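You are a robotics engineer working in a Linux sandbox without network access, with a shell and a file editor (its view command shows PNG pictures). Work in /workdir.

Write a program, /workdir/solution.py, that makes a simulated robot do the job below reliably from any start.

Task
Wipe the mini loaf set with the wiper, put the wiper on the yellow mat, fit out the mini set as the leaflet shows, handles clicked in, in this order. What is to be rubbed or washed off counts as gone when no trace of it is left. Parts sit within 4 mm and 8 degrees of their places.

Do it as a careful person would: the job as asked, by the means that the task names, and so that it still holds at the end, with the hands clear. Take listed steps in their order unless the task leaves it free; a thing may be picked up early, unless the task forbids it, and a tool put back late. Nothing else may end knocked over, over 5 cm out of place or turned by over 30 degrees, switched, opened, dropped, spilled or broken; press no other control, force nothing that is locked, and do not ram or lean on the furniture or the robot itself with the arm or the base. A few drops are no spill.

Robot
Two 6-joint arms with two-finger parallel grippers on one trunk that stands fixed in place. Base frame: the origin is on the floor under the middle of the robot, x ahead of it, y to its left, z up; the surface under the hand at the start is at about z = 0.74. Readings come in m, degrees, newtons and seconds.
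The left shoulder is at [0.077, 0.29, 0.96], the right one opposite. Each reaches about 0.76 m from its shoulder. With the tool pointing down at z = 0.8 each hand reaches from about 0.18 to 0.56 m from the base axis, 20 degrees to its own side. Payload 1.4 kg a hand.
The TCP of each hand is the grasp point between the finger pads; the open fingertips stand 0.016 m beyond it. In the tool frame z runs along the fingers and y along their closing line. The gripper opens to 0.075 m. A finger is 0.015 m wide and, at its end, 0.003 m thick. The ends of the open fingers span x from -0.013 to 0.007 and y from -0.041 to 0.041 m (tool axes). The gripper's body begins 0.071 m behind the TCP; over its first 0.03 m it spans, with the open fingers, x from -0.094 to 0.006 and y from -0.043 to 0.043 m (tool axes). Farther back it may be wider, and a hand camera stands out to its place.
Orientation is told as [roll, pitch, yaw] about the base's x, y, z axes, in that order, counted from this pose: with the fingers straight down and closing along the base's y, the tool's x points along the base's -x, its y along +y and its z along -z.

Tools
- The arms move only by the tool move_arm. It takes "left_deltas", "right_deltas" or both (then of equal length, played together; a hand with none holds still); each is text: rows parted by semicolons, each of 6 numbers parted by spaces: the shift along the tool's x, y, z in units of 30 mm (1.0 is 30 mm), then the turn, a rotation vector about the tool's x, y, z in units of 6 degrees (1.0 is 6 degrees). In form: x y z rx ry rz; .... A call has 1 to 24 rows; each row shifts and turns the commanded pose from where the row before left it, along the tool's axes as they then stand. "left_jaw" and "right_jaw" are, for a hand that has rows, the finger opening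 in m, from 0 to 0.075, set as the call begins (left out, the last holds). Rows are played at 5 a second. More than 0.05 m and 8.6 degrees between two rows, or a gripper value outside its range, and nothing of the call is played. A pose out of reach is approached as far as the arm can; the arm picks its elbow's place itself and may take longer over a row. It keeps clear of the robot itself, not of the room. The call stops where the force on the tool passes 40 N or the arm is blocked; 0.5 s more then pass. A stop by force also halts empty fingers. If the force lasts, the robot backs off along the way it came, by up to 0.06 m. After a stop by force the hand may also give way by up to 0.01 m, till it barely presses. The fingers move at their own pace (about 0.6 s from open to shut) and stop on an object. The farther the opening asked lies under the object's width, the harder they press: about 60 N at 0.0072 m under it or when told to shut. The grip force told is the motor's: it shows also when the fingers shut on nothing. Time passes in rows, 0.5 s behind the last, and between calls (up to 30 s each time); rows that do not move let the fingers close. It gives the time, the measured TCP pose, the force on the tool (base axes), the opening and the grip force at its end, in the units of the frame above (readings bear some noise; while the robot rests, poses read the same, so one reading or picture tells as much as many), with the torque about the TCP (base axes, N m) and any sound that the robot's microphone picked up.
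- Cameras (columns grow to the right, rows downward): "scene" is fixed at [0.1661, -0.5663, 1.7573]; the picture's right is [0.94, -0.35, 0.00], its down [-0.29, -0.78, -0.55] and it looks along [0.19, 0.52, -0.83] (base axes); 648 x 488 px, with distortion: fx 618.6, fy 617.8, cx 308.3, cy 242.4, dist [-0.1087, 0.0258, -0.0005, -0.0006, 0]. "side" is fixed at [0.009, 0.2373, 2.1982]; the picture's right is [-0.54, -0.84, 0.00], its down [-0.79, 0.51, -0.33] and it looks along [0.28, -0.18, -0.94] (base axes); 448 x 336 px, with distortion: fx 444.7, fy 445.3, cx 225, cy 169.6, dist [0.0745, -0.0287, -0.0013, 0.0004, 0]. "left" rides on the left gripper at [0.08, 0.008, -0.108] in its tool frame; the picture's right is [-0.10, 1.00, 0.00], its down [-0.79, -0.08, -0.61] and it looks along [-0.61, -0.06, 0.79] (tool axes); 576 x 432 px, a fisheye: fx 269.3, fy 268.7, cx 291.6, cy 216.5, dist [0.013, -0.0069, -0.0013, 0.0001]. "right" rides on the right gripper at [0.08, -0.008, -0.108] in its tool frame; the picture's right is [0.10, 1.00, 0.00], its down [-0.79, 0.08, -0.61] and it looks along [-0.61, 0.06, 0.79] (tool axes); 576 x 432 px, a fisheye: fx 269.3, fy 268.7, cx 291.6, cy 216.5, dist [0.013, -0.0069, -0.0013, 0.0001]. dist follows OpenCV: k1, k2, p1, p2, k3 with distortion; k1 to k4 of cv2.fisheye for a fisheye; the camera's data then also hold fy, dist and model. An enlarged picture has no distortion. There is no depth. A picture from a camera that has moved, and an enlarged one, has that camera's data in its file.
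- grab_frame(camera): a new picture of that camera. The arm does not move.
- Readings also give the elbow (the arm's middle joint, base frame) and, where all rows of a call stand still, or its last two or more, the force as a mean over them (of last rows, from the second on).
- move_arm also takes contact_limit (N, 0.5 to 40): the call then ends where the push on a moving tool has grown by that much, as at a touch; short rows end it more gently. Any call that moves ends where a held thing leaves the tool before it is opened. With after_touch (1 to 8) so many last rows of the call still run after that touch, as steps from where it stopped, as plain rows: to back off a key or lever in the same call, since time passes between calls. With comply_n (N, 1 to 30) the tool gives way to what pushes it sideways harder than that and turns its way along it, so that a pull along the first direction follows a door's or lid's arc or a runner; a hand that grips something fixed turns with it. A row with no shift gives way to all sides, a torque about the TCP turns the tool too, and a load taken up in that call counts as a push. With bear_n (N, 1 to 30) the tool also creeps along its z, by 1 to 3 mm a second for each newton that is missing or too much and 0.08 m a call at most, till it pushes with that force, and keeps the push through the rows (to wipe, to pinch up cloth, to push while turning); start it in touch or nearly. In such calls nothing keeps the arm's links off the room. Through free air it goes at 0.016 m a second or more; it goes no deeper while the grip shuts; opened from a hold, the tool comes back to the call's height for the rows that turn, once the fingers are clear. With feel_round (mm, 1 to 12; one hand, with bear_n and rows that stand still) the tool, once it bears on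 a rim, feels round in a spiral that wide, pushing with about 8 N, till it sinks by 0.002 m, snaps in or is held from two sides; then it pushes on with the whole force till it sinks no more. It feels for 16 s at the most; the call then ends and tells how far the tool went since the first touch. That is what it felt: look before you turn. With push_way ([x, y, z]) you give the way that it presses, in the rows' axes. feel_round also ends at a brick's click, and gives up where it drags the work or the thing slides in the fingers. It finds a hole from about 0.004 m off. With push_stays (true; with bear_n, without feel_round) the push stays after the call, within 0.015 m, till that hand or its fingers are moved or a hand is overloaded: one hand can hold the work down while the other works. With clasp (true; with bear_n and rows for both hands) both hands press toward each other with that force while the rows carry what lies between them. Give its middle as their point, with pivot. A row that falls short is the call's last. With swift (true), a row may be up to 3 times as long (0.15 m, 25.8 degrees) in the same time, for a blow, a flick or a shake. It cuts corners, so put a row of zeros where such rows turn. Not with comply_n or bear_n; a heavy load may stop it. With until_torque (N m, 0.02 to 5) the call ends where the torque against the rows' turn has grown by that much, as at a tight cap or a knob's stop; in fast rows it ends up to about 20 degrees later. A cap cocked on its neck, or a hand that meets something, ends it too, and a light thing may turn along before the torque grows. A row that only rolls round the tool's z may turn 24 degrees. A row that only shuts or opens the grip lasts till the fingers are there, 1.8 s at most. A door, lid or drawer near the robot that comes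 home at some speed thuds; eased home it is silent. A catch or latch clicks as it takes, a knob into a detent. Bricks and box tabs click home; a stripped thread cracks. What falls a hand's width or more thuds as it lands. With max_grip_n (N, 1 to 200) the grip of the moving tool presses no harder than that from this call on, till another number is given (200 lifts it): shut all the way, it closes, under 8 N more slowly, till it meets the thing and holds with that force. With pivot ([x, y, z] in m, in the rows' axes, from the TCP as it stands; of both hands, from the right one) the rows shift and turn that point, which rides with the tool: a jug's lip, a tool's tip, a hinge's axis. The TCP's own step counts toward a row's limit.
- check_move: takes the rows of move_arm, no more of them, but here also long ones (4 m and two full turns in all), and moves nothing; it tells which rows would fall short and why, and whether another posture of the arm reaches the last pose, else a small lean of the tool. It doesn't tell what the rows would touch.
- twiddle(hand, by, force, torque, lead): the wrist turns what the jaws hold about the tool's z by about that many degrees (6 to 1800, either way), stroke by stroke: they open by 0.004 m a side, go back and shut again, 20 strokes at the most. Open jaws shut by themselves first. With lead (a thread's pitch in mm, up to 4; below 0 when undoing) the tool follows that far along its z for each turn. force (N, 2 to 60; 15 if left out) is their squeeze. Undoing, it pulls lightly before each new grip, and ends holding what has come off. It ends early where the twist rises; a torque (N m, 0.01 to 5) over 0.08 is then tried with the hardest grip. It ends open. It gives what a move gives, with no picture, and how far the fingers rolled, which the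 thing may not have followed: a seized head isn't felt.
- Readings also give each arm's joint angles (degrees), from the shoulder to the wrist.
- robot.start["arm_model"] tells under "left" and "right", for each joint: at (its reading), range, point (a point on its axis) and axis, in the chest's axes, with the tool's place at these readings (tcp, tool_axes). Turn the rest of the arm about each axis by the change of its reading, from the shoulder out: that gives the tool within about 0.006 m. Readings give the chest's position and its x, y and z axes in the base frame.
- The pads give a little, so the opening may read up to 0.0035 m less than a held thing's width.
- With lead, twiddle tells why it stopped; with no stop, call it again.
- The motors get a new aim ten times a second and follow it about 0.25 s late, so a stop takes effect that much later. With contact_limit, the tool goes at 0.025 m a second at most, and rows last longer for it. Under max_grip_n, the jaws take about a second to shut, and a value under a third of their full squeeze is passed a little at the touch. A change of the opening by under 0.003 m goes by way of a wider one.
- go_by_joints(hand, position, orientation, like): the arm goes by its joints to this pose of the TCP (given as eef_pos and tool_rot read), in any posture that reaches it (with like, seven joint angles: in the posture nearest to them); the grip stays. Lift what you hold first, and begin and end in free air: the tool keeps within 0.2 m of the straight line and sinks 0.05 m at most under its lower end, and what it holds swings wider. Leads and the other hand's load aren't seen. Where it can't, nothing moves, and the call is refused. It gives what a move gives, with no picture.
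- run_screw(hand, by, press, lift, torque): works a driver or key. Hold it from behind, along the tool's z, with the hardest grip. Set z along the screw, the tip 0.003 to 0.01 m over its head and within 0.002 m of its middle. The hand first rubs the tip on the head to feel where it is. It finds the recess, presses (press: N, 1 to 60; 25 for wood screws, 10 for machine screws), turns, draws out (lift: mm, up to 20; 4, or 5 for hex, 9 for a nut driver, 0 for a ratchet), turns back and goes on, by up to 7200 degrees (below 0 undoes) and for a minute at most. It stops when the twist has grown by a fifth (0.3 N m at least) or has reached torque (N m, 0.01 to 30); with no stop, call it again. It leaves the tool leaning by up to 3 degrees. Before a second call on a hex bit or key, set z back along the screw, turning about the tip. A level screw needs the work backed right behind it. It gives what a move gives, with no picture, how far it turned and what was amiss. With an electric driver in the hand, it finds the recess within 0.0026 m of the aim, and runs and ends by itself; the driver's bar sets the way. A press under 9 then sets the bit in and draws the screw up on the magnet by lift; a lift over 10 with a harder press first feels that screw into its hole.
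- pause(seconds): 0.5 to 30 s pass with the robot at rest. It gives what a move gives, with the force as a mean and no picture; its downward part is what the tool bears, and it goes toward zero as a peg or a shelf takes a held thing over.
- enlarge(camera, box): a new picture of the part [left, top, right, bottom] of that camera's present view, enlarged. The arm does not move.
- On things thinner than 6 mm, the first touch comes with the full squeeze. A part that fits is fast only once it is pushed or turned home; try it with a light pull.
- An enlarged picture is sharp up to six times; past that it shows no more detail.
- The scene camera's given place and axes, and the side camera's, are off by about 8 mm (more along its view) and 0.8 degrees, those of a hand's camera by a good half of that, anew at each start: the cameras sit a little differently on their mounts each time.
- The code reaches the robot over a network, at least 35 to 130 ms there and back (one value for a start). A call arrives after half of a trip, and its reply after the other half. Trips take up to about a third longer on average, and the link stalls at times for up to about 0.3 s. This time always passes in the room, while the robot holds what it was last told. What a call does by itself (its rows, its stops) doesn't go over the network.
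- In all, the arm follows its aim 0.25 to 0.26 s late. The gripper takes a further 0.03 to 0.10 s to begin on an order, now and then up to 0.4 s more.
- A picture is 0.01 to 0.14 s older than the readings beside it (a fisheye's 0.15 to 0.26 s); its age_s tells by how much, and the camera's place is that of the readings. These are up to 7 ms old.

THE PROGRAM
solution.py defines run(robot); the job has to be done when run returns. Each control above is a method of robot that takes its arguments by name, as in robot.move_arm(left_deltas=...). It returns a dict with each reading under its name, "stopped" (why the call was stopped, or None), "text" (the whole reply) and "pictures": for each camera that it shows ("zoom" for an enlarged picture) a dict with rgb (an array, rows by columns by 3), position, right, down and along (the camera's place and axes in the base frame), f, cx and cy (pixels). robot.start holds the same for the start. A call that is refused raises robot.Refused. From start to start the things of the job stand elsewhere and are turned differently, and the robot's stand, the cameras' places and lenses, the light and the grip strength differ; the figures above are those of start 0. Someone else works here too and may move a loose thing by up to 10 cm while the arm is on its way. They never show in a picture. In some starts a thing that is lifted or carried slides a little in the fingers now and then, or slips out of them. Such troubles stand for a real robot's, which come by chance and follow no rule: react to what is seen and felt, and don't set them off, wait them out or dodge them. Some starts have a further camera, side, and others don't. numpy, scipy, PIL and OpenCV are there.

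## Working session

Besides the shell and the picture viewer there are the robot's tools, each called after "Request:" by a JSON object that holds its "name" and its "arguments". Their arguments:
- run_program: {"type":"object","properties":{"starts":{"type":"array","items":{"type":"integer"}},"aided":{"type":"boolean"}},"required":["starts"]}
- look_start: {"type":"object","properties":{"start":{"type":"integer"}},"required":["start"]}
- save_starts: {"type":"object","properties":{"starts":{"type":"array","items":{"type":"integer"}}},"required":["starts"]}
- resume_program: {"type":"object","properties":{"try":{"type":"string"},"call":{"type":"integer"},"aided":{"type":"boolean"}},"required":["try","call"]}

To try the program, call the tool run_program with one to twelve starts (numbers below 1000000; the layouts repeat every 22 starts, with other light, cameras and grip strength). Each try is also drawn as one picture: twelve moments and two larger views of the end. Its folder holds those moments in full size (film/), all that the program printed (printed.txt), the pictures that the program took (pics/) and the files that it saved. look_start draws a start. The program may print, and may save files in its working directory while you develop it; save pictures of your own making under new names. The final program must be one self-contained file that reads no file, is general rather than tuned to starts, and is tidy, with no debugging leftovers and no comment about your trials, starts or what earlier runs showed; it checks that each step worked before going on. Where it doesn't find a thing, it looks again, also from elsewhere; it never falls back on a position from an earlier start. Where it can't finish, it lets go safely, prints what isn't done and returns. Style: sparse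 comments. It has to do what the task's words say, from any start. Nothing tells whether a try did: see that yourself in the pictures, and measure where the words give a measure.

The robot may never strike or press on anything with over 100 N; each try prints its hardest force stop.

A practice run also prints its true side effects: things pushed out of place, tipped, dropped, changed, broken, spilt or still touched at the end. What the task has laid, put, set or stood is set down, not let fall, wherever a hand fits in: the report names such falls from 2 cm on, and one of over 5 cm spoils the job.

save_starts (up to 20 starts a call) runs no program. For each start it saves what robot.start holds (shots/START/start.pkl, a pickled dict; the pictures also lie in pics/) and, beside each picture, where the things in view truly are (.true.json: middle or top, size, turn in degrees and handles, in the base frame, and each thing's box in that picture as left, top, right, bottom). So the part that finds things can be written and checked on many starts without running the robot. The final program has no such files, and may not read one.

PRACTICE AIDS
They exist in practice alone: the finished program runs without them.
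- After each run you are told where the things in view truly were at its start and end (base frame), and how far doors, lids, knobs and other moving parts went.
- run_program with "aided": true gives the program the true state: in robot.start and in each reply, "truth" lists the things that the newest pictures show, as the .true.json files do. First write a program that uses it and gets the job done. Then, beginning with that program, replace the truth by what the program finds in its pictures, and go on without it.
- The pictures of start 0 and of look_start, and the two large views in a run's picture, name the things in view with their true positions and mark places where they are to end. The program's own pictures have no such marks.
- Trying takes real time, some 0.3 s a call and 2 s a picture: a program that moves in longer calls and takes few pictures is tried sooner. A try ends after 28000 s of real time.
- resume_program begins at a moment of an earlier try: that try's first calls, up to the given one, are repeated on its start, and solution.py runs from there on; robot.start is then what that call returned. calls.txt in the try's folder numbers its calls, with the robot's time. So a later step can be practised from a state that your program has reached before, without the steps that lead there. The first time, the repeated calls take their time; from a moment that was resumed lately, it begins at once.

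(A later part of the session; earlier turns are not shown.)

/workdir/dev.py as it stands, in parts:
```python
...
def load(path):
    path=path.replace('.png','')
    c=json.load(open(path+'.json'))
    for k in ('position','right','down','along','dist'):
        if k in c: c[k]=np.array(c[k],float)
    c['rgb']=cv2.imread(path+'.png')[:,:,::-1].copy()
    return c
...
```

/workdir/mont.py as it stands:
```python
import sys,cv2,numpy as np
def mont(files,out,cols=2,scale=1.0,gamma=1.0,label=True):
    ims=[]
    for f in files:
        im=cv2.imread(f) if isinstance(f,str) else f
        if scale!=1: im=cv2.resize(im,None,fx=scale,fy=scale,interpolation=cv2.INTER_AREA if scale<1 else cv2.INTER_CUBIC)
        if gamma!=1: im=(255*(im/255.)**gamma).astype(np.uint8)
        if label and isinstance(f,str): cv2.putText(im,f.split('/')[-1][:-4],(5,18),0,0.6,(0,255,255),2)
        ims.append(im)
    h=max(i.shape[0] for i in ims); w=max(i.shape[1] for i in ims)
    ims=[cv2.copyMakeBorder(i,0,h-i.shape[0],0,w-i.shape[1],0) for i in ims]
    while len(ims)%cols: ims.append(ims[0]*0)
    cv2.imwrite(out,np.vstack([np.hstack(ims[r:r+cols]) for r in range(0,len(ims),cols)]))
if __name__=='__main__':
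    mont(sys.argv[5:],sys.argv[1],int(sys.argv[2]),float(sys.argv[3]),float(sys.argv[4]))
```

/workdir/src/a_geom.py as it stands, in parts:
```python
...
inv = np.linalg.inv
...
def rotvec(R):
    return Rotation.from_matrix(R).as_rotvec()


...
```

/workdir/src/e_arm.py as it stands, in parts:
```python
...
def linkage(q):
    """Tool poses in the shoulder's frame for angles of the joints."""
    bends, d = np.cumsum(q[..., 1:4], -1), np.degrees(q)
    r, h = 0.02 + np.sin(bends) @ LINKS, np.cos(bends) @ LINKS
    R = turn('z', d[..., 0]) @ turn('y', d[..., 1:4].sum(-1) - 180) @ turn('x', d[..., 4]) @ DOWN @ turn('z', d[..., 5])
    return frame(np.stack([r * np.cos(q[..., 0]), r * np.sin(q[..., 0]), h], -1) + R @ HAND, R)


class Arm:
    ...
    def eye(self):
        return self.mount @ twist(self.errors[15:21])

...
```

```bash
cd /workdir && HIDE='truth|travel' ./lg 17 7 'CHECKPOINT survey' | head -90; echo; HIDE='truth|travel' ./lg 17 6 'CHECKPOINT survey' | head -40
```

```text
27 68s CHECKPOINT survey
27 68s ROUTE handle right [3.9, 2.0] direct from [ 557.61 -288.16  744.27] 0 tip [-1.41  7.07 53.93] dir [ 0.62  0.56 -0.56] slant 0 0 to [  0.  151.9  24.7] 0
30 75s see right w loaf set s 0.52 t 0.52 n 314 off 2.6 [-1.1 -1.3 -6.3 -0.7  0.3 -0.4] [v030_25]
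30 75s see right w rack s 0.60 t 0.60 n 69 off 2.2 [-2.4 -2.4  0.8  0.2  0.1 -0. ] [v030_26]
30 75s NOSEE right w handle s 0.53 t 0.53 n 101 off 1.3 [ 0.1 -0.  -0.7 -2.9  0.1 -0.2] [v030_27]
31 75s see right z handle s 0.56 t 0.56 n 103 off 1.9 [-0.2 -0.2 -1.  -3.1 -0.2 -0. ] [v031_28]
33 81s grip at [ 0.55 -0.58  0.13  0.15 -0.06  0.3 ] [-3.1  0.2  1.8]
34 82s shut handle 0.014 [ 0.04  1.13 -0.17 -0.32 -0.01  0.15]
39 90s see right w loaf set s 0.50 t 0.50 n 511 off 3.0 [-2.7  3.9  2.2  0.6  0.1 -0.2] [v039_29]
39 90s see right w handle s 0.60 t 0.60 n 100 off 3.8 [ 3.8 -1.5 -1.8 -4.  -0.1 -0.1] [v039_30]
40 90s see right z handle s 0.63 t 0.63 n 100 off 2.9 [ 0.8  0.6  0.3 -0.1  0.4 -0.1] [v040_31]
44 95s see right z handle s 0.71 t 0.71 n 78 off 1.1 [0.1 0.2 0.1 0.  0.  0. ] [v044_32]
44 95s see right z loaf set s 0.43 t 0.43 n 157 off 1.9 [-0.2  0.5  0.4  0.2 -0.  -0.3] [v044_33]
45 95s snap sockets [v045_34]
46 98s handle 6 [0.63 0.52 8.43] [0.6 0.6 0.4]
47 99s handle 3 [-1.04  0.29  2.95] [-1.7 -1.7 -1. ]
48 100s handle 0 [-0.02 -1.25 -1.87] [-0.3 -0.1  0.6]
50 101s snap sockets [v050_35]
51 101s snap sockets [v051_36]
52 102s handle -3 [ 0.58  1.5  -0.54] [ 1.5  1.5 -0.2]
53 102s handle -7 [ 1.5   1.66 -1.65] [-0.4  0.4 -0.4]
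57 105s see right z handle s 0.67 t 0.67 n 77 off 1.2 [ 0.1  0.1  0.1 -0.  -0.1  0.1] [v057_37]
57 105s see right z loaf set s 0.42 t 0.42 n 156 off 1.6 [-0.5  0.6 -0.1  0.1 -0.1 -0. ] [v057_38]
58 105s snap sockets [v058_39]
59 108s handle 6 [ 2.49 -1.34  8.96] [1.6 2.7 0.4]
60 109s handle 3 [-0.17 -0.36  6.42] [1.1 1.3 0.3]
61 109s handle 0 [-0.41 -0.43 -1.72] [-3.9 -3.2  1. ]
63 110s snap sockets [v063_40]
64 110s snap sockets [v064_41]
65 111s handle -3 [ 0.12  0.49 -1.86] [2.2 2.2 0. ]
66 112s handle -7 [ 0.4   0.9  -2.86] [-4.3 -4.3  2. ]
67 113s handle press 10 [ 3.32  2.74 17.78] [-0.2 -0.3  1. ]
68 114s handle press 5 [2.68 2.29 8.98] [-0.3 -0.6 -0.7]
69 114s handle press 0 [2.84 1.95 3.6 ] [1.6 0.2 0.1]
70 115s handle press -5 [3.08 1.74 0.87] [1.6 0.3 0.3]
71 116s handle press -10 [ 2.93  2.05 -2.85] [-1.8 -1.6  0.1]
72 117s handle press -15 [ 3.76  2.85 -3.29] [-0.3 -0.9  2.4]
73 118s handle press -20 [ 4.81  4.14 -3.23] [-1.1 -2.1  2.5]
74 119s handle press -30 [ 5.04  6.13 -4.04] [-2.3 -3.   5.1]
75 120s TEXT ['heard: snap']
75 120s handle press -40 [ 6.17  8.77 -5.6 ] [-11.3 -10.4   8.6]
77 121s snap pressed [v077_42]
80 124s TEXT ['heard: pop']
80 124s ROUTE handle right [0.1] direct from [ 556.27 -246.32  744.15] 0 tip [ 5.85  3.42 51.6 ] dir [ 0.47  0.3  -0.83] slant 0 0 to [   0.  -151.9   24.7] 0
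83 130s see right w loaf set s 0.54 t 0.54 n 427 off 1.7 [-0.2  0.4  1.1 -0.2 -0.   0.1] [v083_43]
83 130s see right w rack s 0.80 t 0.80 n 91 off 2.0 [-0.6  1.2 -0.1 -0.  -0.2  0. ] [v083_44]
83 130s NOSEE right w handle s 0.48 t 0.48 n 103 off 3.3 [-0.6 -1.4 -1.1 -3.9 -0.7  0.6] [v083_45]
84 130s NOSEE right z handle s 0.53 t 0.53 n 99 off 3.7 [-0.4 -1.5 -1.5 -3.8 -0.1  0.2] [v084_46]
86 130s search right handle 0.40 [ 484.5  -137.62] -2
93 149s see right w loaf set s 0.53 t 0.53 n 529 off 1.3 [ 0.3  0.8  1.  -0.   0.   0.1] [v093_47]
96 154s see right w loaf set s 0.53 t 0.53 n 629 off 2.4 [ 1.2  1.2  0.5 -0.3 -0.1  0. ] [v096_48]
99 160s see right w loaf set s 0.52 t 0.52 n 690 off 0.8 [ 0.   0.2 -0.  -0.1  0.1  0.1] [v099_49]
102 164s see right w loaf set s 0.48 t 0.48 n 473 off 1.1 [ 0.1  0.6  0.2 -0.2 -0.1 -0. ] [v102_50]
106 176s see left w loaf set s 0.61 t 0.61 n 651 off 3.1 [ 2.9  1.7  0.1 -0.1 -0.1  0.2] [v106_51]
107 176s search left handle 0.26 [763.87 270.65] 15
110 181s see left w loaf set s 0.63 t 0.63 n 450 off 1.5 [ 0.6  1.   0.6 -0.   0.   0.1] [v110_52]
113 186s see left w loaf set s 0.67 t 0.67 n 641 off 3.0 [ 2.2  3.8 -2.2  0.2 -0.1  0. ] [v113_53]
116 191s see left w loaf set s 0.68 t 0.68 n 543 off 1.5 [ 1.1  1.3 -0.9  0.   0.   0. ] [v116_54]
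Traceback (most recent call last):
<run_path>.Astray: <<run_path>.Thing object at 0x7f2d73880910>
During handling of the above exception, another exception occurred:
Traceback (most recent call last):
<run_path>.Stuck: a handle is lost
116 191s FAILED fit_handles Stuck('a handle is lost')
116 191s CHECKPOINT failed

27 70s CHECKPOINT survey
27 70s ROUTE handle left [2.2, 5.0] direct from [ 563.48 -192.4   744.14] 0 tip [-1.41 -7.07 53.93] dir [ 0.62 -0.56 -0.56] slant 0 0 to [  0.  151.9  24.7] 0
33 87s see left w loaf set s 0.58 t 0.58 n 134 off 1.7 [-3.1 -2.1 -1.2 -0.2 -0.1  0.1] [v033_24]
33 87s see left w rack s 0.79 t 0.79 n 86 off 1.8 [ 2.1  1.3 -0.8  0.  -0.2  0. ] [v033_25]
33 87s NOSEE left w handle s 0.47 t 0.47 n 104 off 1.9 [-0.8 -0.8 -0.7 -1.9 -0.3 -0.3] [v033_26]
34 87s see left z handle s 0.55 t 0.55 n 100 off 2.7 [-0.4 -1.5 -0.8 -3.1 -0.2 -0.1] [v034_27]
37 93s grip at [ -8.53 -23.8   -6.33   3.6   -0.9   -0.19] [-3.4  1.4  5.8]
38 94s shut handle 0.0 [ -5.17 -10.62  -4.16   1.42  -0.23   0.04]
40 97s ROUTE handle left [2.2, 5.0] direct from [ 562.94 -193.24  743.87] -1 tip [-1.41 -7.07 53.93] dir [ 0.62 -0.56 -0.56] slant 0 0 to [  0.  151.9  24.7] 0
43 99s see left w loaf set s 0.60 t 0.60 n 138 off 0.8 [-0.6 -0.4  0.1  0.1 -0.1 -0. ] [v043_28]
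43 99s see left w rack s 0.80 t 0.80 n 85 off 1.7 [ 0.9  0.9 -0.  -0.1 -0.1 -0.1] [v043_29]
43 99s NOSEE left w handle s 0.52 t 0.52 n 92 off 2.5 [ 2.7  0.9 -2.1 -0.6  1.6 -2.3] [v043_30]
44 99s NOSEE left z handle s 0.51 t 0.51 n 96 off 3.8 [-1.4 -0.9 -0.7 -3.8  0.1 -0.2] [v044_31]
53 125s see right w loaf set s 0.69 t 0.69 n 589 off 0.8 [-0.2 -0.6 -1.  -0.1 -0.   0. ] [v053_32]
54 125s search right handle 0.26 [ 714.8  -101.93] 5
57 130s see right w loaf set s 0.66 t 0.66 n 408 off 1.9 [-0.4 -1.2 -4.  -0.3  0.2  0.1] [v057_33]
60 136s see right w loaf set s 0.63 t 0.63 n 311 off 0.6 [-0.4 -0.2 -0.4 -0.   0.1  0. ] [v060_34]
63 141s see right w loaf set s 0.67 t 0.67 n 650 off 1.2 [ 0.5 -0.6 -1.7 -0.1  0.1  0.1] [v063_35]
67 152s see left w loaf set s 0.62 t 0.62 n 690 off 1.2 [ 1.   0.3 -0.3 -0.1 -0.  -0.1] [v067_36]
68 152s search left handle 0.28 [479.88 -55.37] -90
71 157s see left w loaf set s 0.65 t 0.65 n 536 off 1.3 [-0.7 -1.1 -0.4 -0.   0.1 -0.1] [v071_37]
74 162s see left w loaf set s 0.67 t 0.67 n 619 off 1.3 [ 0.5  1.4  0.2  0.1 -0.2 -0. ] [v074_38]
77 167s see left w loaf set s 0.69 t 0.69 n 514 off 0.8 [-0.7  0.2 -0.2 -0.1  0.1  0. ] [v077_39]
Traceback (most recent call last):
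<run_path>.Astray: <<run_path>.Thing object at 0x7f749e480910>
During handling of the above exception, another exception occurred:
Traceback (most recent call last):
<run_path>.Stuck: a handle is lost
77 167s FAILED fit_handles Stuck('a handle is lost')
77 167s CHECKPOINT failed
```

```bash
cd /workdir/runs/017_start7 && python3 ../../mont.py /workdir/tmp/a.png 3 0.85 1 v031_28.jpg v040_31.jpg v044_32.jpg v064_41.jpg v077_42.jpg v084_46.jpg; cd ../017_start6;  python3 ../../mont.py /workdir/tmp/b.png 3 0.85 1 v034_27.jpg v044_31.jpg; ls film
```

```text
00_0s.png
01_9s.png
02_25s.png
03_42s.png
04_57s.png
05_69s.png
06_89s.png
07_101s.png
08_114s.png
09_130s.png
10_151s.png
11_167s.png
```

View /workdir/tmp/a.png

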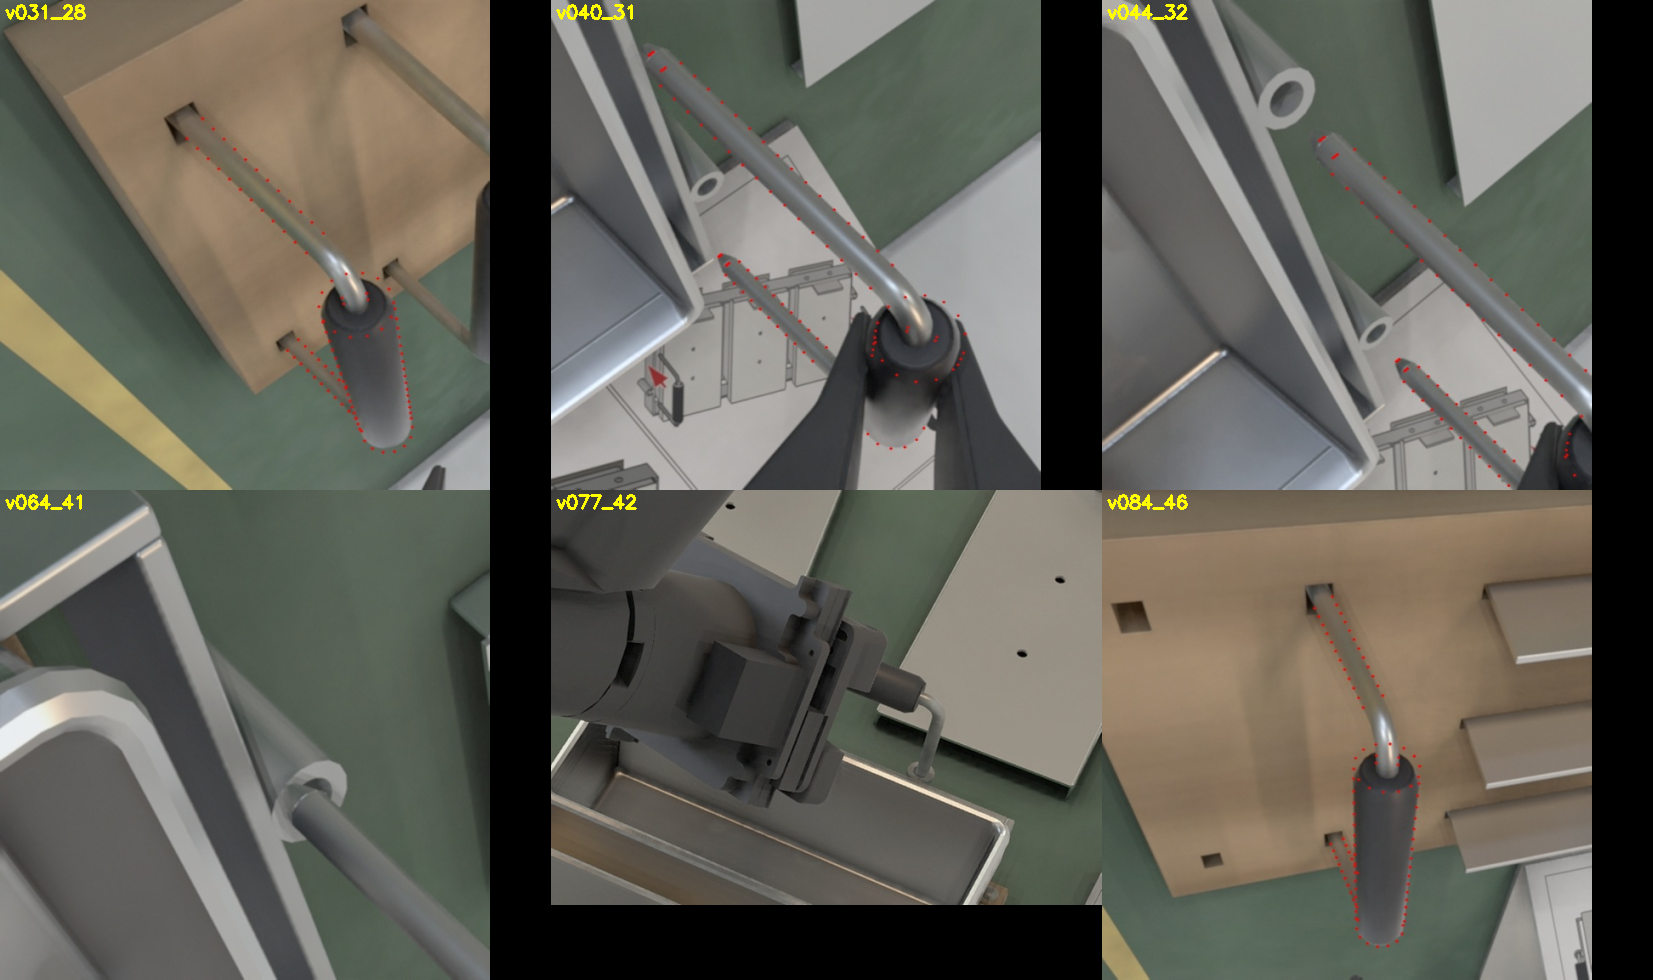

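```bash
cd /workdir && HIDE='truth|travel|see |fingers' ./lg 17 20 'CHECKPOINT survey' | awk '/wipe \[/{n++; if(n>13 && n%26!=4 && n%26!=5) next} {print}' | head -60; HIDE='truth|travel|see |fingers|wipe \[' ./lg 17 11 'CHECKPOINT survey'; ls runs/017_start20/tin* runs/017_start11/tin*; python3 mont.py tmp/a.png 3 0.8 0.8 runs/017_start20/tin*  runs/017_start11/tin*
```

```text
30 79s CHECKPOINT survey
30 79s overlook 98.0 left 2.5702614206642873 75.32617354694467
36 93s overlook 0.0 right 2.891768636405828 -74.68853589219715
41 106s overlook -98.0 right 0.755750337072021 -89.69907666687318
45 110s stroke costs [[3.1, 54.1], [49.3, 3.3], [inf, 0.4]]
48 123s pinch right 0.0225 [ 386.24 -304.86  750.  ] 4105 [ 381.29 -304.86  759.22] 7.377804765870812e-15 18.0
51 128s cloth near (array([ 386.08, -315.25,  750.  ]), 4623) [v051_31]
55 140s pinched 0.0024
58 148s    wipe [-0. -0. -9.] [4. 3. 2.] [-6.2 -3.   4.2] 0.0024
59 150s    wipe [67. -0. -9.] [57.  3.  3.] [-11.   -3.7   5.5] 0.0024
60 151s    wipe [-0. -0. -9.] [11.  5.  4.] [2.4 2.  3.2] 0.0024
61 153s    wipe [-67.  -0.  -9.] [-54.   6.   3.] [3.6 0.6 3.1] 0.0024
62 154s    wipe [-67.  27.  -9.] [-56.  24.   2.] [ 0.6 -1.3  3.6] 0.0024
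63 156s    wipe [-0. 27. -9.] [ 4. 23.  3.] [-0.2 -1.8  1.8] 0.0024
64 158s    wipe [67. 27. -9.] [58. 23.  4.] [-8.7 -4.2  7.1] 0.0024
65 159s    wipe [67. -0. -9.] [61. 13.  4.] [1.9 4.1 4.2] 0.0024
66 160s    wipe [ 67. -27.  -9.] [61. -4.  4.] [-0.9  3.5  5. ] 0.0024
67 162s    wipe [ -0. -27.  -9.] [ 14. -16.   4.] [3.2 2.9 1.5] 0.0024
68 164s    wipe [-67. -27.  -9.] [-51. -14.   2.] [2.5 2.3 2.4] 0.0024
69 165s    wipe [-67.  -0.  -9.] [-55.   1.   2.] [3.  2.2 1.4] 0.0024
70 167s    wipe [-0. -0. -9.] [3. 6. 3.] [1.3 2.5 3.5] 0.0024
90 203s    wipe [-67.  -0.  -9.] [-54.   4.   2.] [ 2.5 -0.1  4.2] 0.0024
91 204s    wipe [-67.  27.  -9.] [-56.  24.   2.] [ 1.2 -1.3  2.8] 0.0024
113 240s lay right [ 357.06 -282.    771.22] 7.377804765870812e-15 18.0
120 252s pinch left 5.036870407946948 [ 349.61 -309.    750.  ] 3066 [ 343.57 -298.54  754.5 ] -59.999999999999986 49.0
124 262s cloth near (array([ 361.38, -330.88,  750.  ]), 4834) [v124_32]
128 271s pinched 0.0041
135 288s    wipe [-67.  -0.  -9.] [-47.  -7.   8.] [ 5.3 -1.6  4.1] 0.0041
136 289s    wipe [-67.  27.  -9.] [-51.  12.   7.] [ 2.6 -3.3  6.3] 0.0041
158 324s lay left [ 368.96 -287.54  766.5 ] -59.999999999999986 49.0
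162 335s overlook 98.0 left 1.5576192877669666 75.25960297910035
166 341s overlook 0.0 right 2.918563701141633 -74.7492484102081
171 353s overlook -98.0 right 0.7371330210805871 -89.77325911754905
175 357s CHECKPOINT wipe
26 67s CHECKPOINT survey
26 67s overlook 98.0 left 1.510204081632653 90.28760806617125
32 81s overlook 0.0 left 0.6239841237320828 90.27086449872863
36 87s overlook -98.0 left 1.6800649102444887 75.27994668705946
40 92s stroke costs [[0.4, inf], [0.4, inf], [1.2, 50.0]]
43 106s pinch left 0.3214714673766685 [ 381.48 -119.64  750.  ] 4356 [ 376.71 -118.36  759.22] -14.999999999999993 18.0
47 115s cloth near (array([ 382.42, -113.85,  750.  ]), 4631) [v047_28]
51 128s pinched 0.0033
138 286s lay left [ 372.4  -123.44  770.13] 7.946914805911897e-15 28.0
142 295s overlook 98.0 left 0.5102040816326531 90.31633404218886
146 302s overlook 0.0 left 0.6265956341927962 90.03353536241868
150 307s overlook -98.0 left 1.7322938403238426 75.10318804790965
154 311s CHECKPOINT wipe
runs/017_start11/tin032_98.png
runs/017_start11/tin036_0.png
runs/017_start11/tin040_-98.png
runs/017_start11/tin146_98.png
runs/017_start11/tin150_0.png
runs/017_start11/tin154_-98.png
runs/017_start20/tin036_98.png
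runs/017_start20/tin041_0.png
runs/017_start20/tin045_-98.png
runs/017_start20/tin166_98.png
runs/017_start20/tin171_0.png
runs/017_start20/tin175_-98.png
```

View /workdir/tmp/a.png

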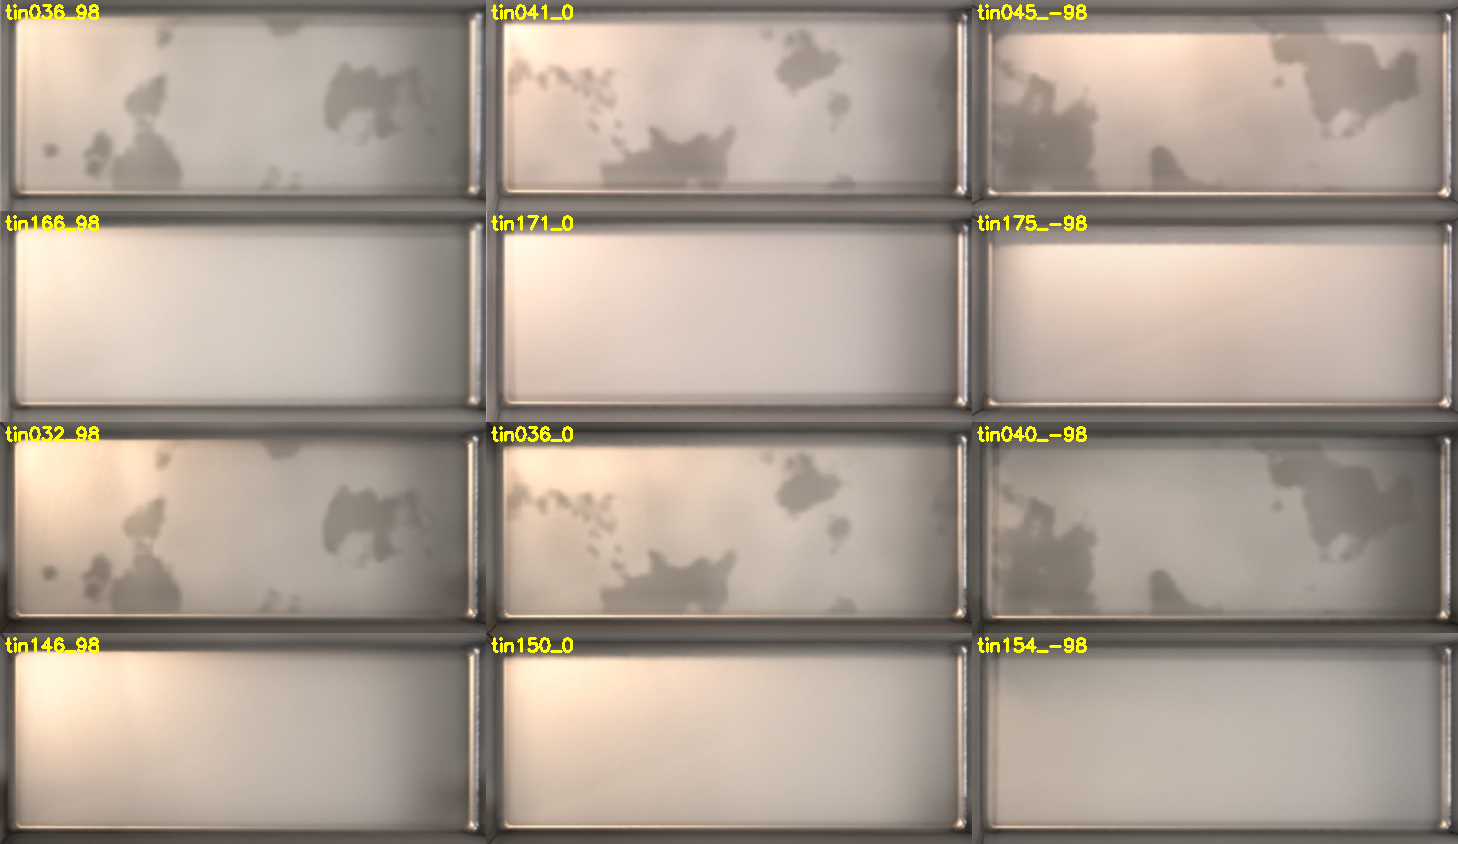

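```bash
cd /workdir && cat > w/st1.py <<'EOF'
from dev import *
out=[]
for f in sorted(glob.glob('runs/017_start*/tin*')):
    g=np.log(cv2.imread(f).astype(np.float32).mean(2)+10)
    a=cv2.GaussianBlur(g,(0,0),3)
    inner=a[28:-28,28:-28]
    # remove separable shading, then local contrast
    r=inner-np.median(inner,0); r=r-np.median(r,1)[:,None]
    d=cv2.GaussianBlur(r,(0,0),2)-cv2.GaussianBlur(r,(0,0),8,borderType=cv2.BORDER_REFLECT)
    print(f,'%.4f %.4f'%(-d.min(),np.abs(d).std()), np.unravel_index(d.argmin(),d.shape))
    hp=a-cv2.GaussianBlur(a,(0,0),14)
    out.append(np.clip(128+hp*4000,0,255).astype(np.uint8))
cv2.imwrite('tmp/a.png',np.vstack([np.hstack(out[k:k+3]) for k in range(0,len(out),3)]))
EOF
./py w/st1.py
cat > w/kp.py <<'EOF'
from dev import *
A=[];b=[]
for f in glob.glob('runs/01[67]_start*/moves.pkl'):
    for (n,side,l,free,meant,goal,way,bias,c,q,F) in pickle.load(open(f,'rb')):
        T=linkage(q); J=np.zeros((6,6))
        for j in range(6):
            T2=linkage(q+1e-6*np.eye(6)[j]); J[:3,j]=(T2[:3,3]-T[:3,3])/1e-6; J[3:,j]=rotvec(T2[:3,:3]@T[:3,:3].T)/1e-6
        M=inv(J.T)[:3]
        if np.abs(c-q).max()>0.2: continue
        A.append(np.c_[M*(c-q),M]); b.append(F)
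A=np.concatenate(A); b=np.concatenate(b)
w=np.ones(len(b))
for _ in range(10):
    x=np.linalg.lstsq(A*w[:,None],b*w,rcond=None)[0]; r=A@x-b; w=1/np.sqrt(1+(r/1.0)**2)
print(len(b),x,r.std(),b.std(),np.median(np.abs(r)))
EOF
./py w/kp.py
```

```text
runs/017_start11/tin032_98.png 0.1641 0.0149 (np.int64(161), np.int64(34))
runs/017_start11/tin036_0.png 0.1994 0.0148 (np.int64(0), np.int64(0))
runs/017_start11/tin040_-98.png 0.1221 0.0126 (np.int64(0), np.int64(0))
runs/017_start11/tin146_98.png 0.0249 0.0043 (np.int64(13), np.int64(13))
runs/017_start11/tin150_0.png 0.2168 0.0073 (np.int64(0), np.int64(0))
runs/017_start11/tin154_-98.png 0.1072 0.0026 (np.int64(0), np.int64(2))
runs/017_start20/tin036_98.png 0.1423 0.0140 (np.int64(160), np.int64(35))
runs/017_start20/tin041_0.png 0.1286 0.0135 (np.int64(0), np.int64(0))
runs/017_start20/tin045_-98.png 0.1556 0.0147 (np.int64(19), np.int64(1))
runs/017_start20/tin166_98.png 0.0364 0.0031 (np.int64(198), np.int64(0))
runs/017_start20/tin171_0.png 0.1170 0.0043 (np.int64(0), np.int64(0))
runs/017_start20/tin175_-98.png 0.0727 0.0069 (np.int64(17), np.int64(3))
1182 [-24.77 -22.9   -8.     7.54  60.3    0.76  -0.06  -0.13  -0.03   0.11  -0.23  -0.01] 2.4356827659335614 3.03302862892396 1.121197719452999
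```

View /workdir/tmp/a.png

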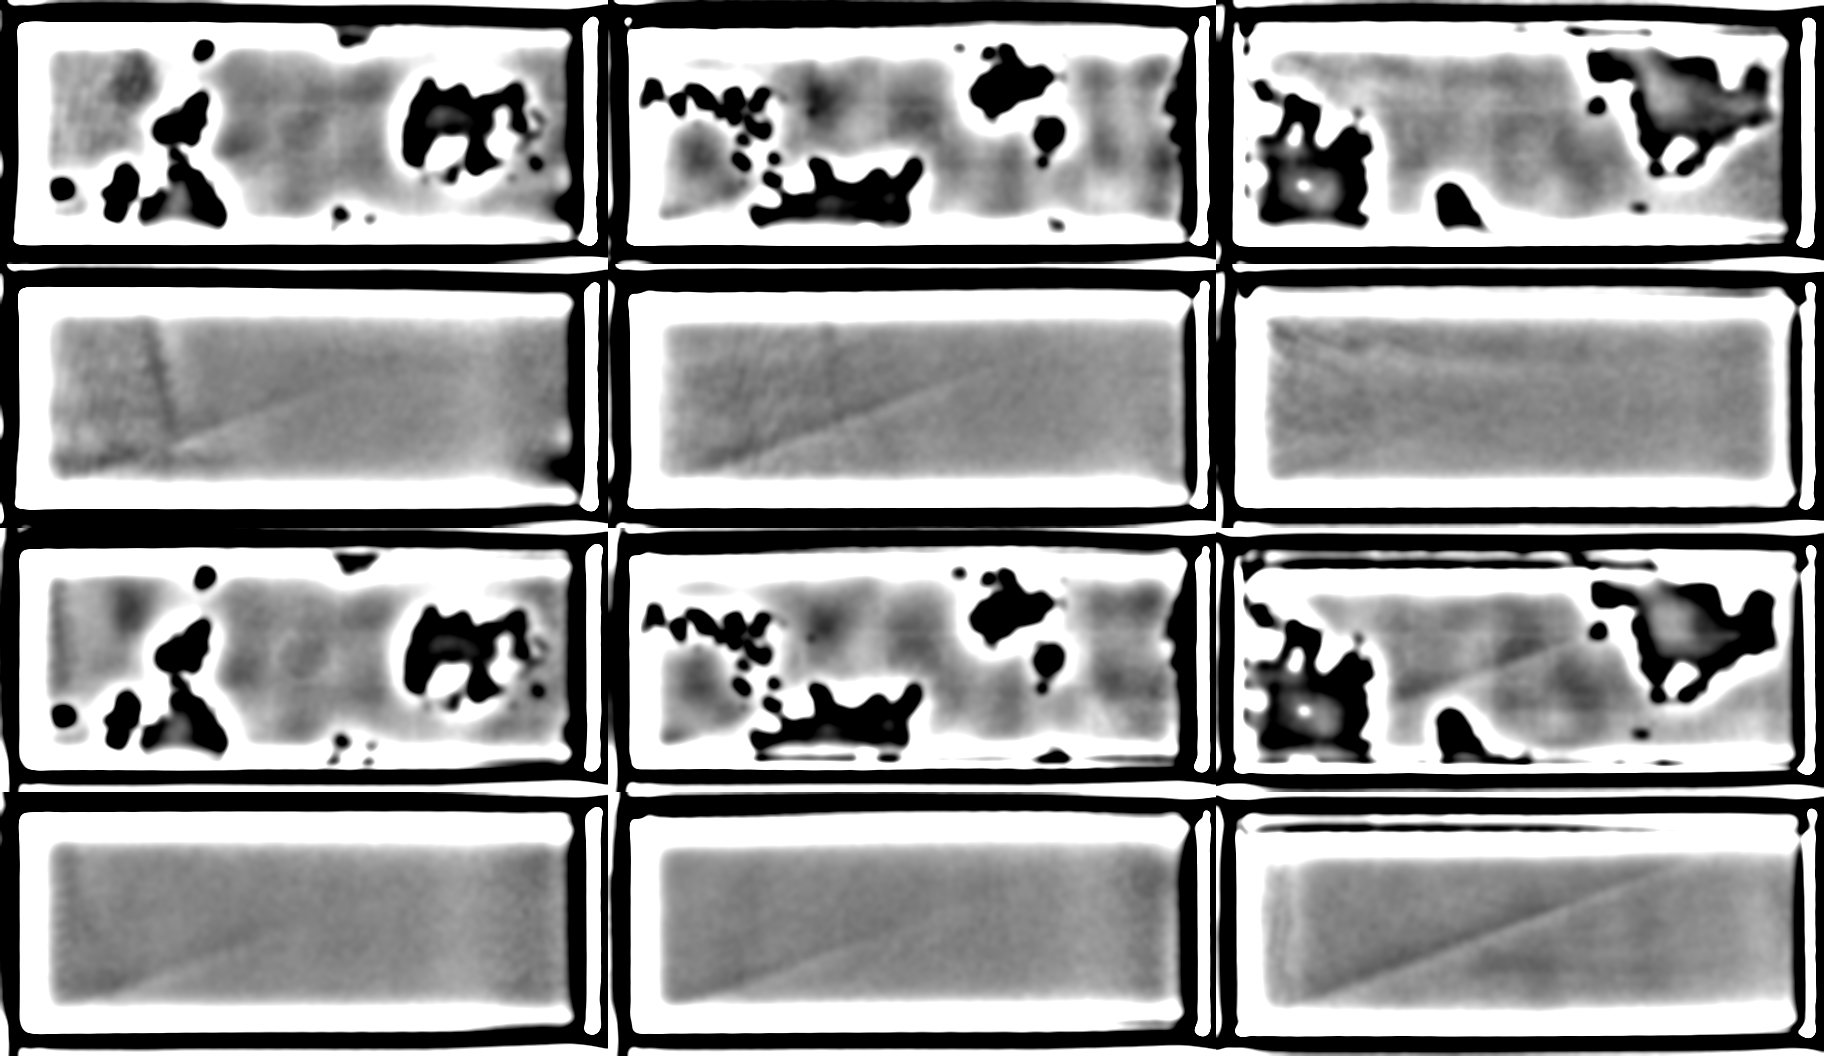

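```bash
cd /workdir && grep 'wipe \[' runs/017_start11/log.txt | head -26 | cut -c1-100; head -c 600 runs/017_start7/calls.txt; ls runs/017_start7 | grep -v jpg; cat > w/kp2.py <<'EOF'
from dev import *
for (n,side,l,free,meant,goal,way,bias,c,q,F) in pickle.load(open('runs/017_start7/moves.pkl','rb')):
    if 66<n<76:
        T=linkage(q); J=np.zeros((6,6))
        for j in range(6):
            T2=linkage(q+1e-6*np.eye(6)[j]); J[:3,j]=(T2[:3,3]-T[:3,3])/1e-6
        print(n,np.degrees(c-q),F,'tau',-J[:3].T@F,'tau for 10N down',J[:3].T@[0,0,-10])
EOF
./py w/kp2.py
```

```text
54 139s    wipe [ 0.  0. -9.] [4. 0. 3.] [-2.4 -0.1  3.7] 0.0033
55 141s    wipe [67.  0. -9.] [59. -1.  3.] [-4.1 -0.6  9.9] 0.0033
56 143s    wipe [ 0.  0. -9.] [17. -1.  3.] [-0.5  0.3  3.7] 0.0033
57 145s    wipe [-67.   0.  -9.] [-47.  -0.   2.] [3.  0.4 4.2] 0.0033
58 146s    wipe [-67.  27.  -9.] [-51.  20.   2.] [-3.1 -0.6  4.6] 0.0033
59 148s    wipe [ 0. 27. -9.] [ 9. 22.  3.] [ 0.2 -0.4  2.2] 0.0033
60 150s    wipe [67. 27. -9.] [58. 23.  3.] [-9.2 -0.9 10.9] 0.0031
61 151s    wipe [67.  0. -9.] [58. 12.  4.] [-2.3  1.5  7.4] 0.0031
62 152s    wipe [ 67. -27.  -9.] [ 58. -11.   4.] [-6.4  2.7  7.5] 0.0031
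63 154s    wipe [  0. -27.  -9.] [ 15. -23.   3.] [-0.8  1.1  2.6] 0.0031
64 156s    wipe [-67. -27.  -9.] [-47. -22.   3.] [4.2 1.4 4.7] 0.0031
65 157s    wipe [-67.   0.  -9.] [-53.  -3.   2.] [-0.6  0.3  4. ] 0.0033
66 159s    wipe [ 0.  0. -9.] [ 7. -1.  2.] [-5.4  1.   5.2] 0.0033
67 160s    wipe [ 0.  0. -9.] [ 8. -1.  3.] [ 1.6 -0.3  5.8] 0.0033
68 162s    wipe [67.  0. -9.] [57. -1.  3.] [-8.8 -0.4 12.3] 0.0033
69 164s    wipe [ 0.  0. -9.] [15. -0.  3.] [-1.  -0.6  3.8] 0.0033
70 165s    wipe [-67.   0.  -9.] [-51.   1.   2.] [ 2.  -0.5  4.3] 0.0033
71 167s    wipe [-67. -27.  -9.] [-54. -20.   3.] [3.9 1.  4.2] 0.003
72 169s    wipe [  0. -27.  -9.] [  4. -22.   3.] [1.9 0.2 5.3] 0.0028
73 170s    wipe [ 67. -27.  -9.] [ 58. -22.   4.] [-4.4  1.5 10.6] 0.0028
74 172s    wipe [67.  0. -9.] [ 58. -11.   4.] [-5.  -2.3  6.2] 0.0028
75 173s    wipe [67. 27. -9.] [58.  8.  4.] [-7.6 -3.3  7.6] 0.0028
76 175s    wipe [ 0. 27. -9.] [18. 22.  3.] [-3.3 -1.2  2.1] 0.0028
77 177s    wipe [-67.  27.  -9.] [-47.  23.   3.] [ 2.5 -0.4  4.2] 0.0028
78 178s    wipe [-67.   0.  -9.] [-52.   4.   2.] [-1.5  1.2  3.6] 0.0034
79 180s    wipe [ 0.  0. -9.] [6. 1. 2.] [-3.3 -0.1  4.5] 0.0032
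1 0.8 s go_by_joints
2 4.8 s move_arm
3 5.6 s go_by_joints
4 8.6 s move_arm
5 9.6 s pause
6 9.7 s grab_frame
7 15.4 s enlarge
8 17.6 s enlarge
9 19.8 s enlarge
10 24.5 s enlarge
11 29.6 s enlarge
12 31.8 s enlarge
13 34.0 s grab_frame
14 36.3 s enlarge
15 41.6 s move_arm
16 42.6 s pause
17 42.7 s grab_frame
18 47.6 s move_arm
19 48.6 s pause
20 48.7 s grab_frame
21 55.6 s move_arm
22 60.1 s move_arm
23 61.1 s pause
24 61.2 s grab_frame
25 67.2 s move_arm
26 68.2 s pause
27 68.3 s grab_frame
28 74.2 s move_arm
29 75.2 s pause
30 75.3 s grab_frame
31 77.0 s enlarge
32 79.9 s move_arm
33 80.8 s mcalls.txt
ck116.pkl
ck27.pkl
film
film.png
log.txt
moves.pkl
pics
printed.txt
solution.py
67 [ 0.24  0.65  0.19  0.2  -0.04  0.17] [-0.2 -0.3  1. ] tau [ 0.04  0.64  0.36  0.16 -0.02 -0.03] tau for 10N down [ 0.    6.69  4.38  2.05 -0.18 -0.35]
68 [0.28 0.3  0.21 0.39 0.25 0.1 ] [-0.3 -0.6 -0.7] tau [ 0.12 -0.53 -0.45 -0.22  0.03  0.04] tau for 10N down [ 0.    6.69  4.36  2.05 -0.18 -0.35]
69 [0.3  0.26 0.27 0.35 0.18 0.07] [1.6 0.2 0.1] tau [ 0.73  0.21  0.34  0.18  0.21 -0.01] tau for 10N down [ 0.    6.68  4.34  2.04 -0.18 -0.35]
70 [ 0.33  0.61 -0.06  0.42  0.38  0.06] [1.6 0.3 0.3] tau [ 0.68  0.35  0.44  0.23  0.19 -0.02] tau for 10N down [ 0.    6.68  4.34  2.05 -0.18 -0.35]
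71 [ 0.35  0.68 -0.17  0.11  0.32  0.1 ] [-1.8 -1.6  0.1] tau [-0.19 -0.21 -0.52 -0.29 -0.11  0.04] tau for 10N down [ 0.    6.68  4.33  2.05 -0.18 -0.35]
72 [ 0.35  1.12  0.13 -0.1   0.32 -0.03] [-0.3 -0.9  2.4] tau [ 0.26  1.51  0.84  0.39 -0.   -0.06] tau for 10N down [ 0.    6.69  4.33  2.06 -0.18 -0.35]
73 [ 0.33  1.52  0.1  -0.06  0.37 -0.06] [-1.1 -2.1  2.5] tau [ 0.4   1.41  0.56  0.23 -0.   -0.03] tau for 10N down [ 0.    6.7   4.34  2.07 -0.17 -0.35]
74 [ 0.24  2.38  0.06 -0.84 -0.17  0.02] [-2.3 -3.   5.1] tau [ 0.2   2.98  1.34  0.59 -0.14 -0.11] tau for 10N down [ 0.    6.71  4.34  2.07 -0.18 -0.35]
75 [ 0.26  3.08  0.03 -1.09 -0.1  -1.17] [-11.3 -10.4   8.6] tau [-1.04  3.97  0.18 -0.06 -0.81 -0.06] tau for 10N down [ 0.    6.73  4.35  2.09 -0.17 -0.36]
```

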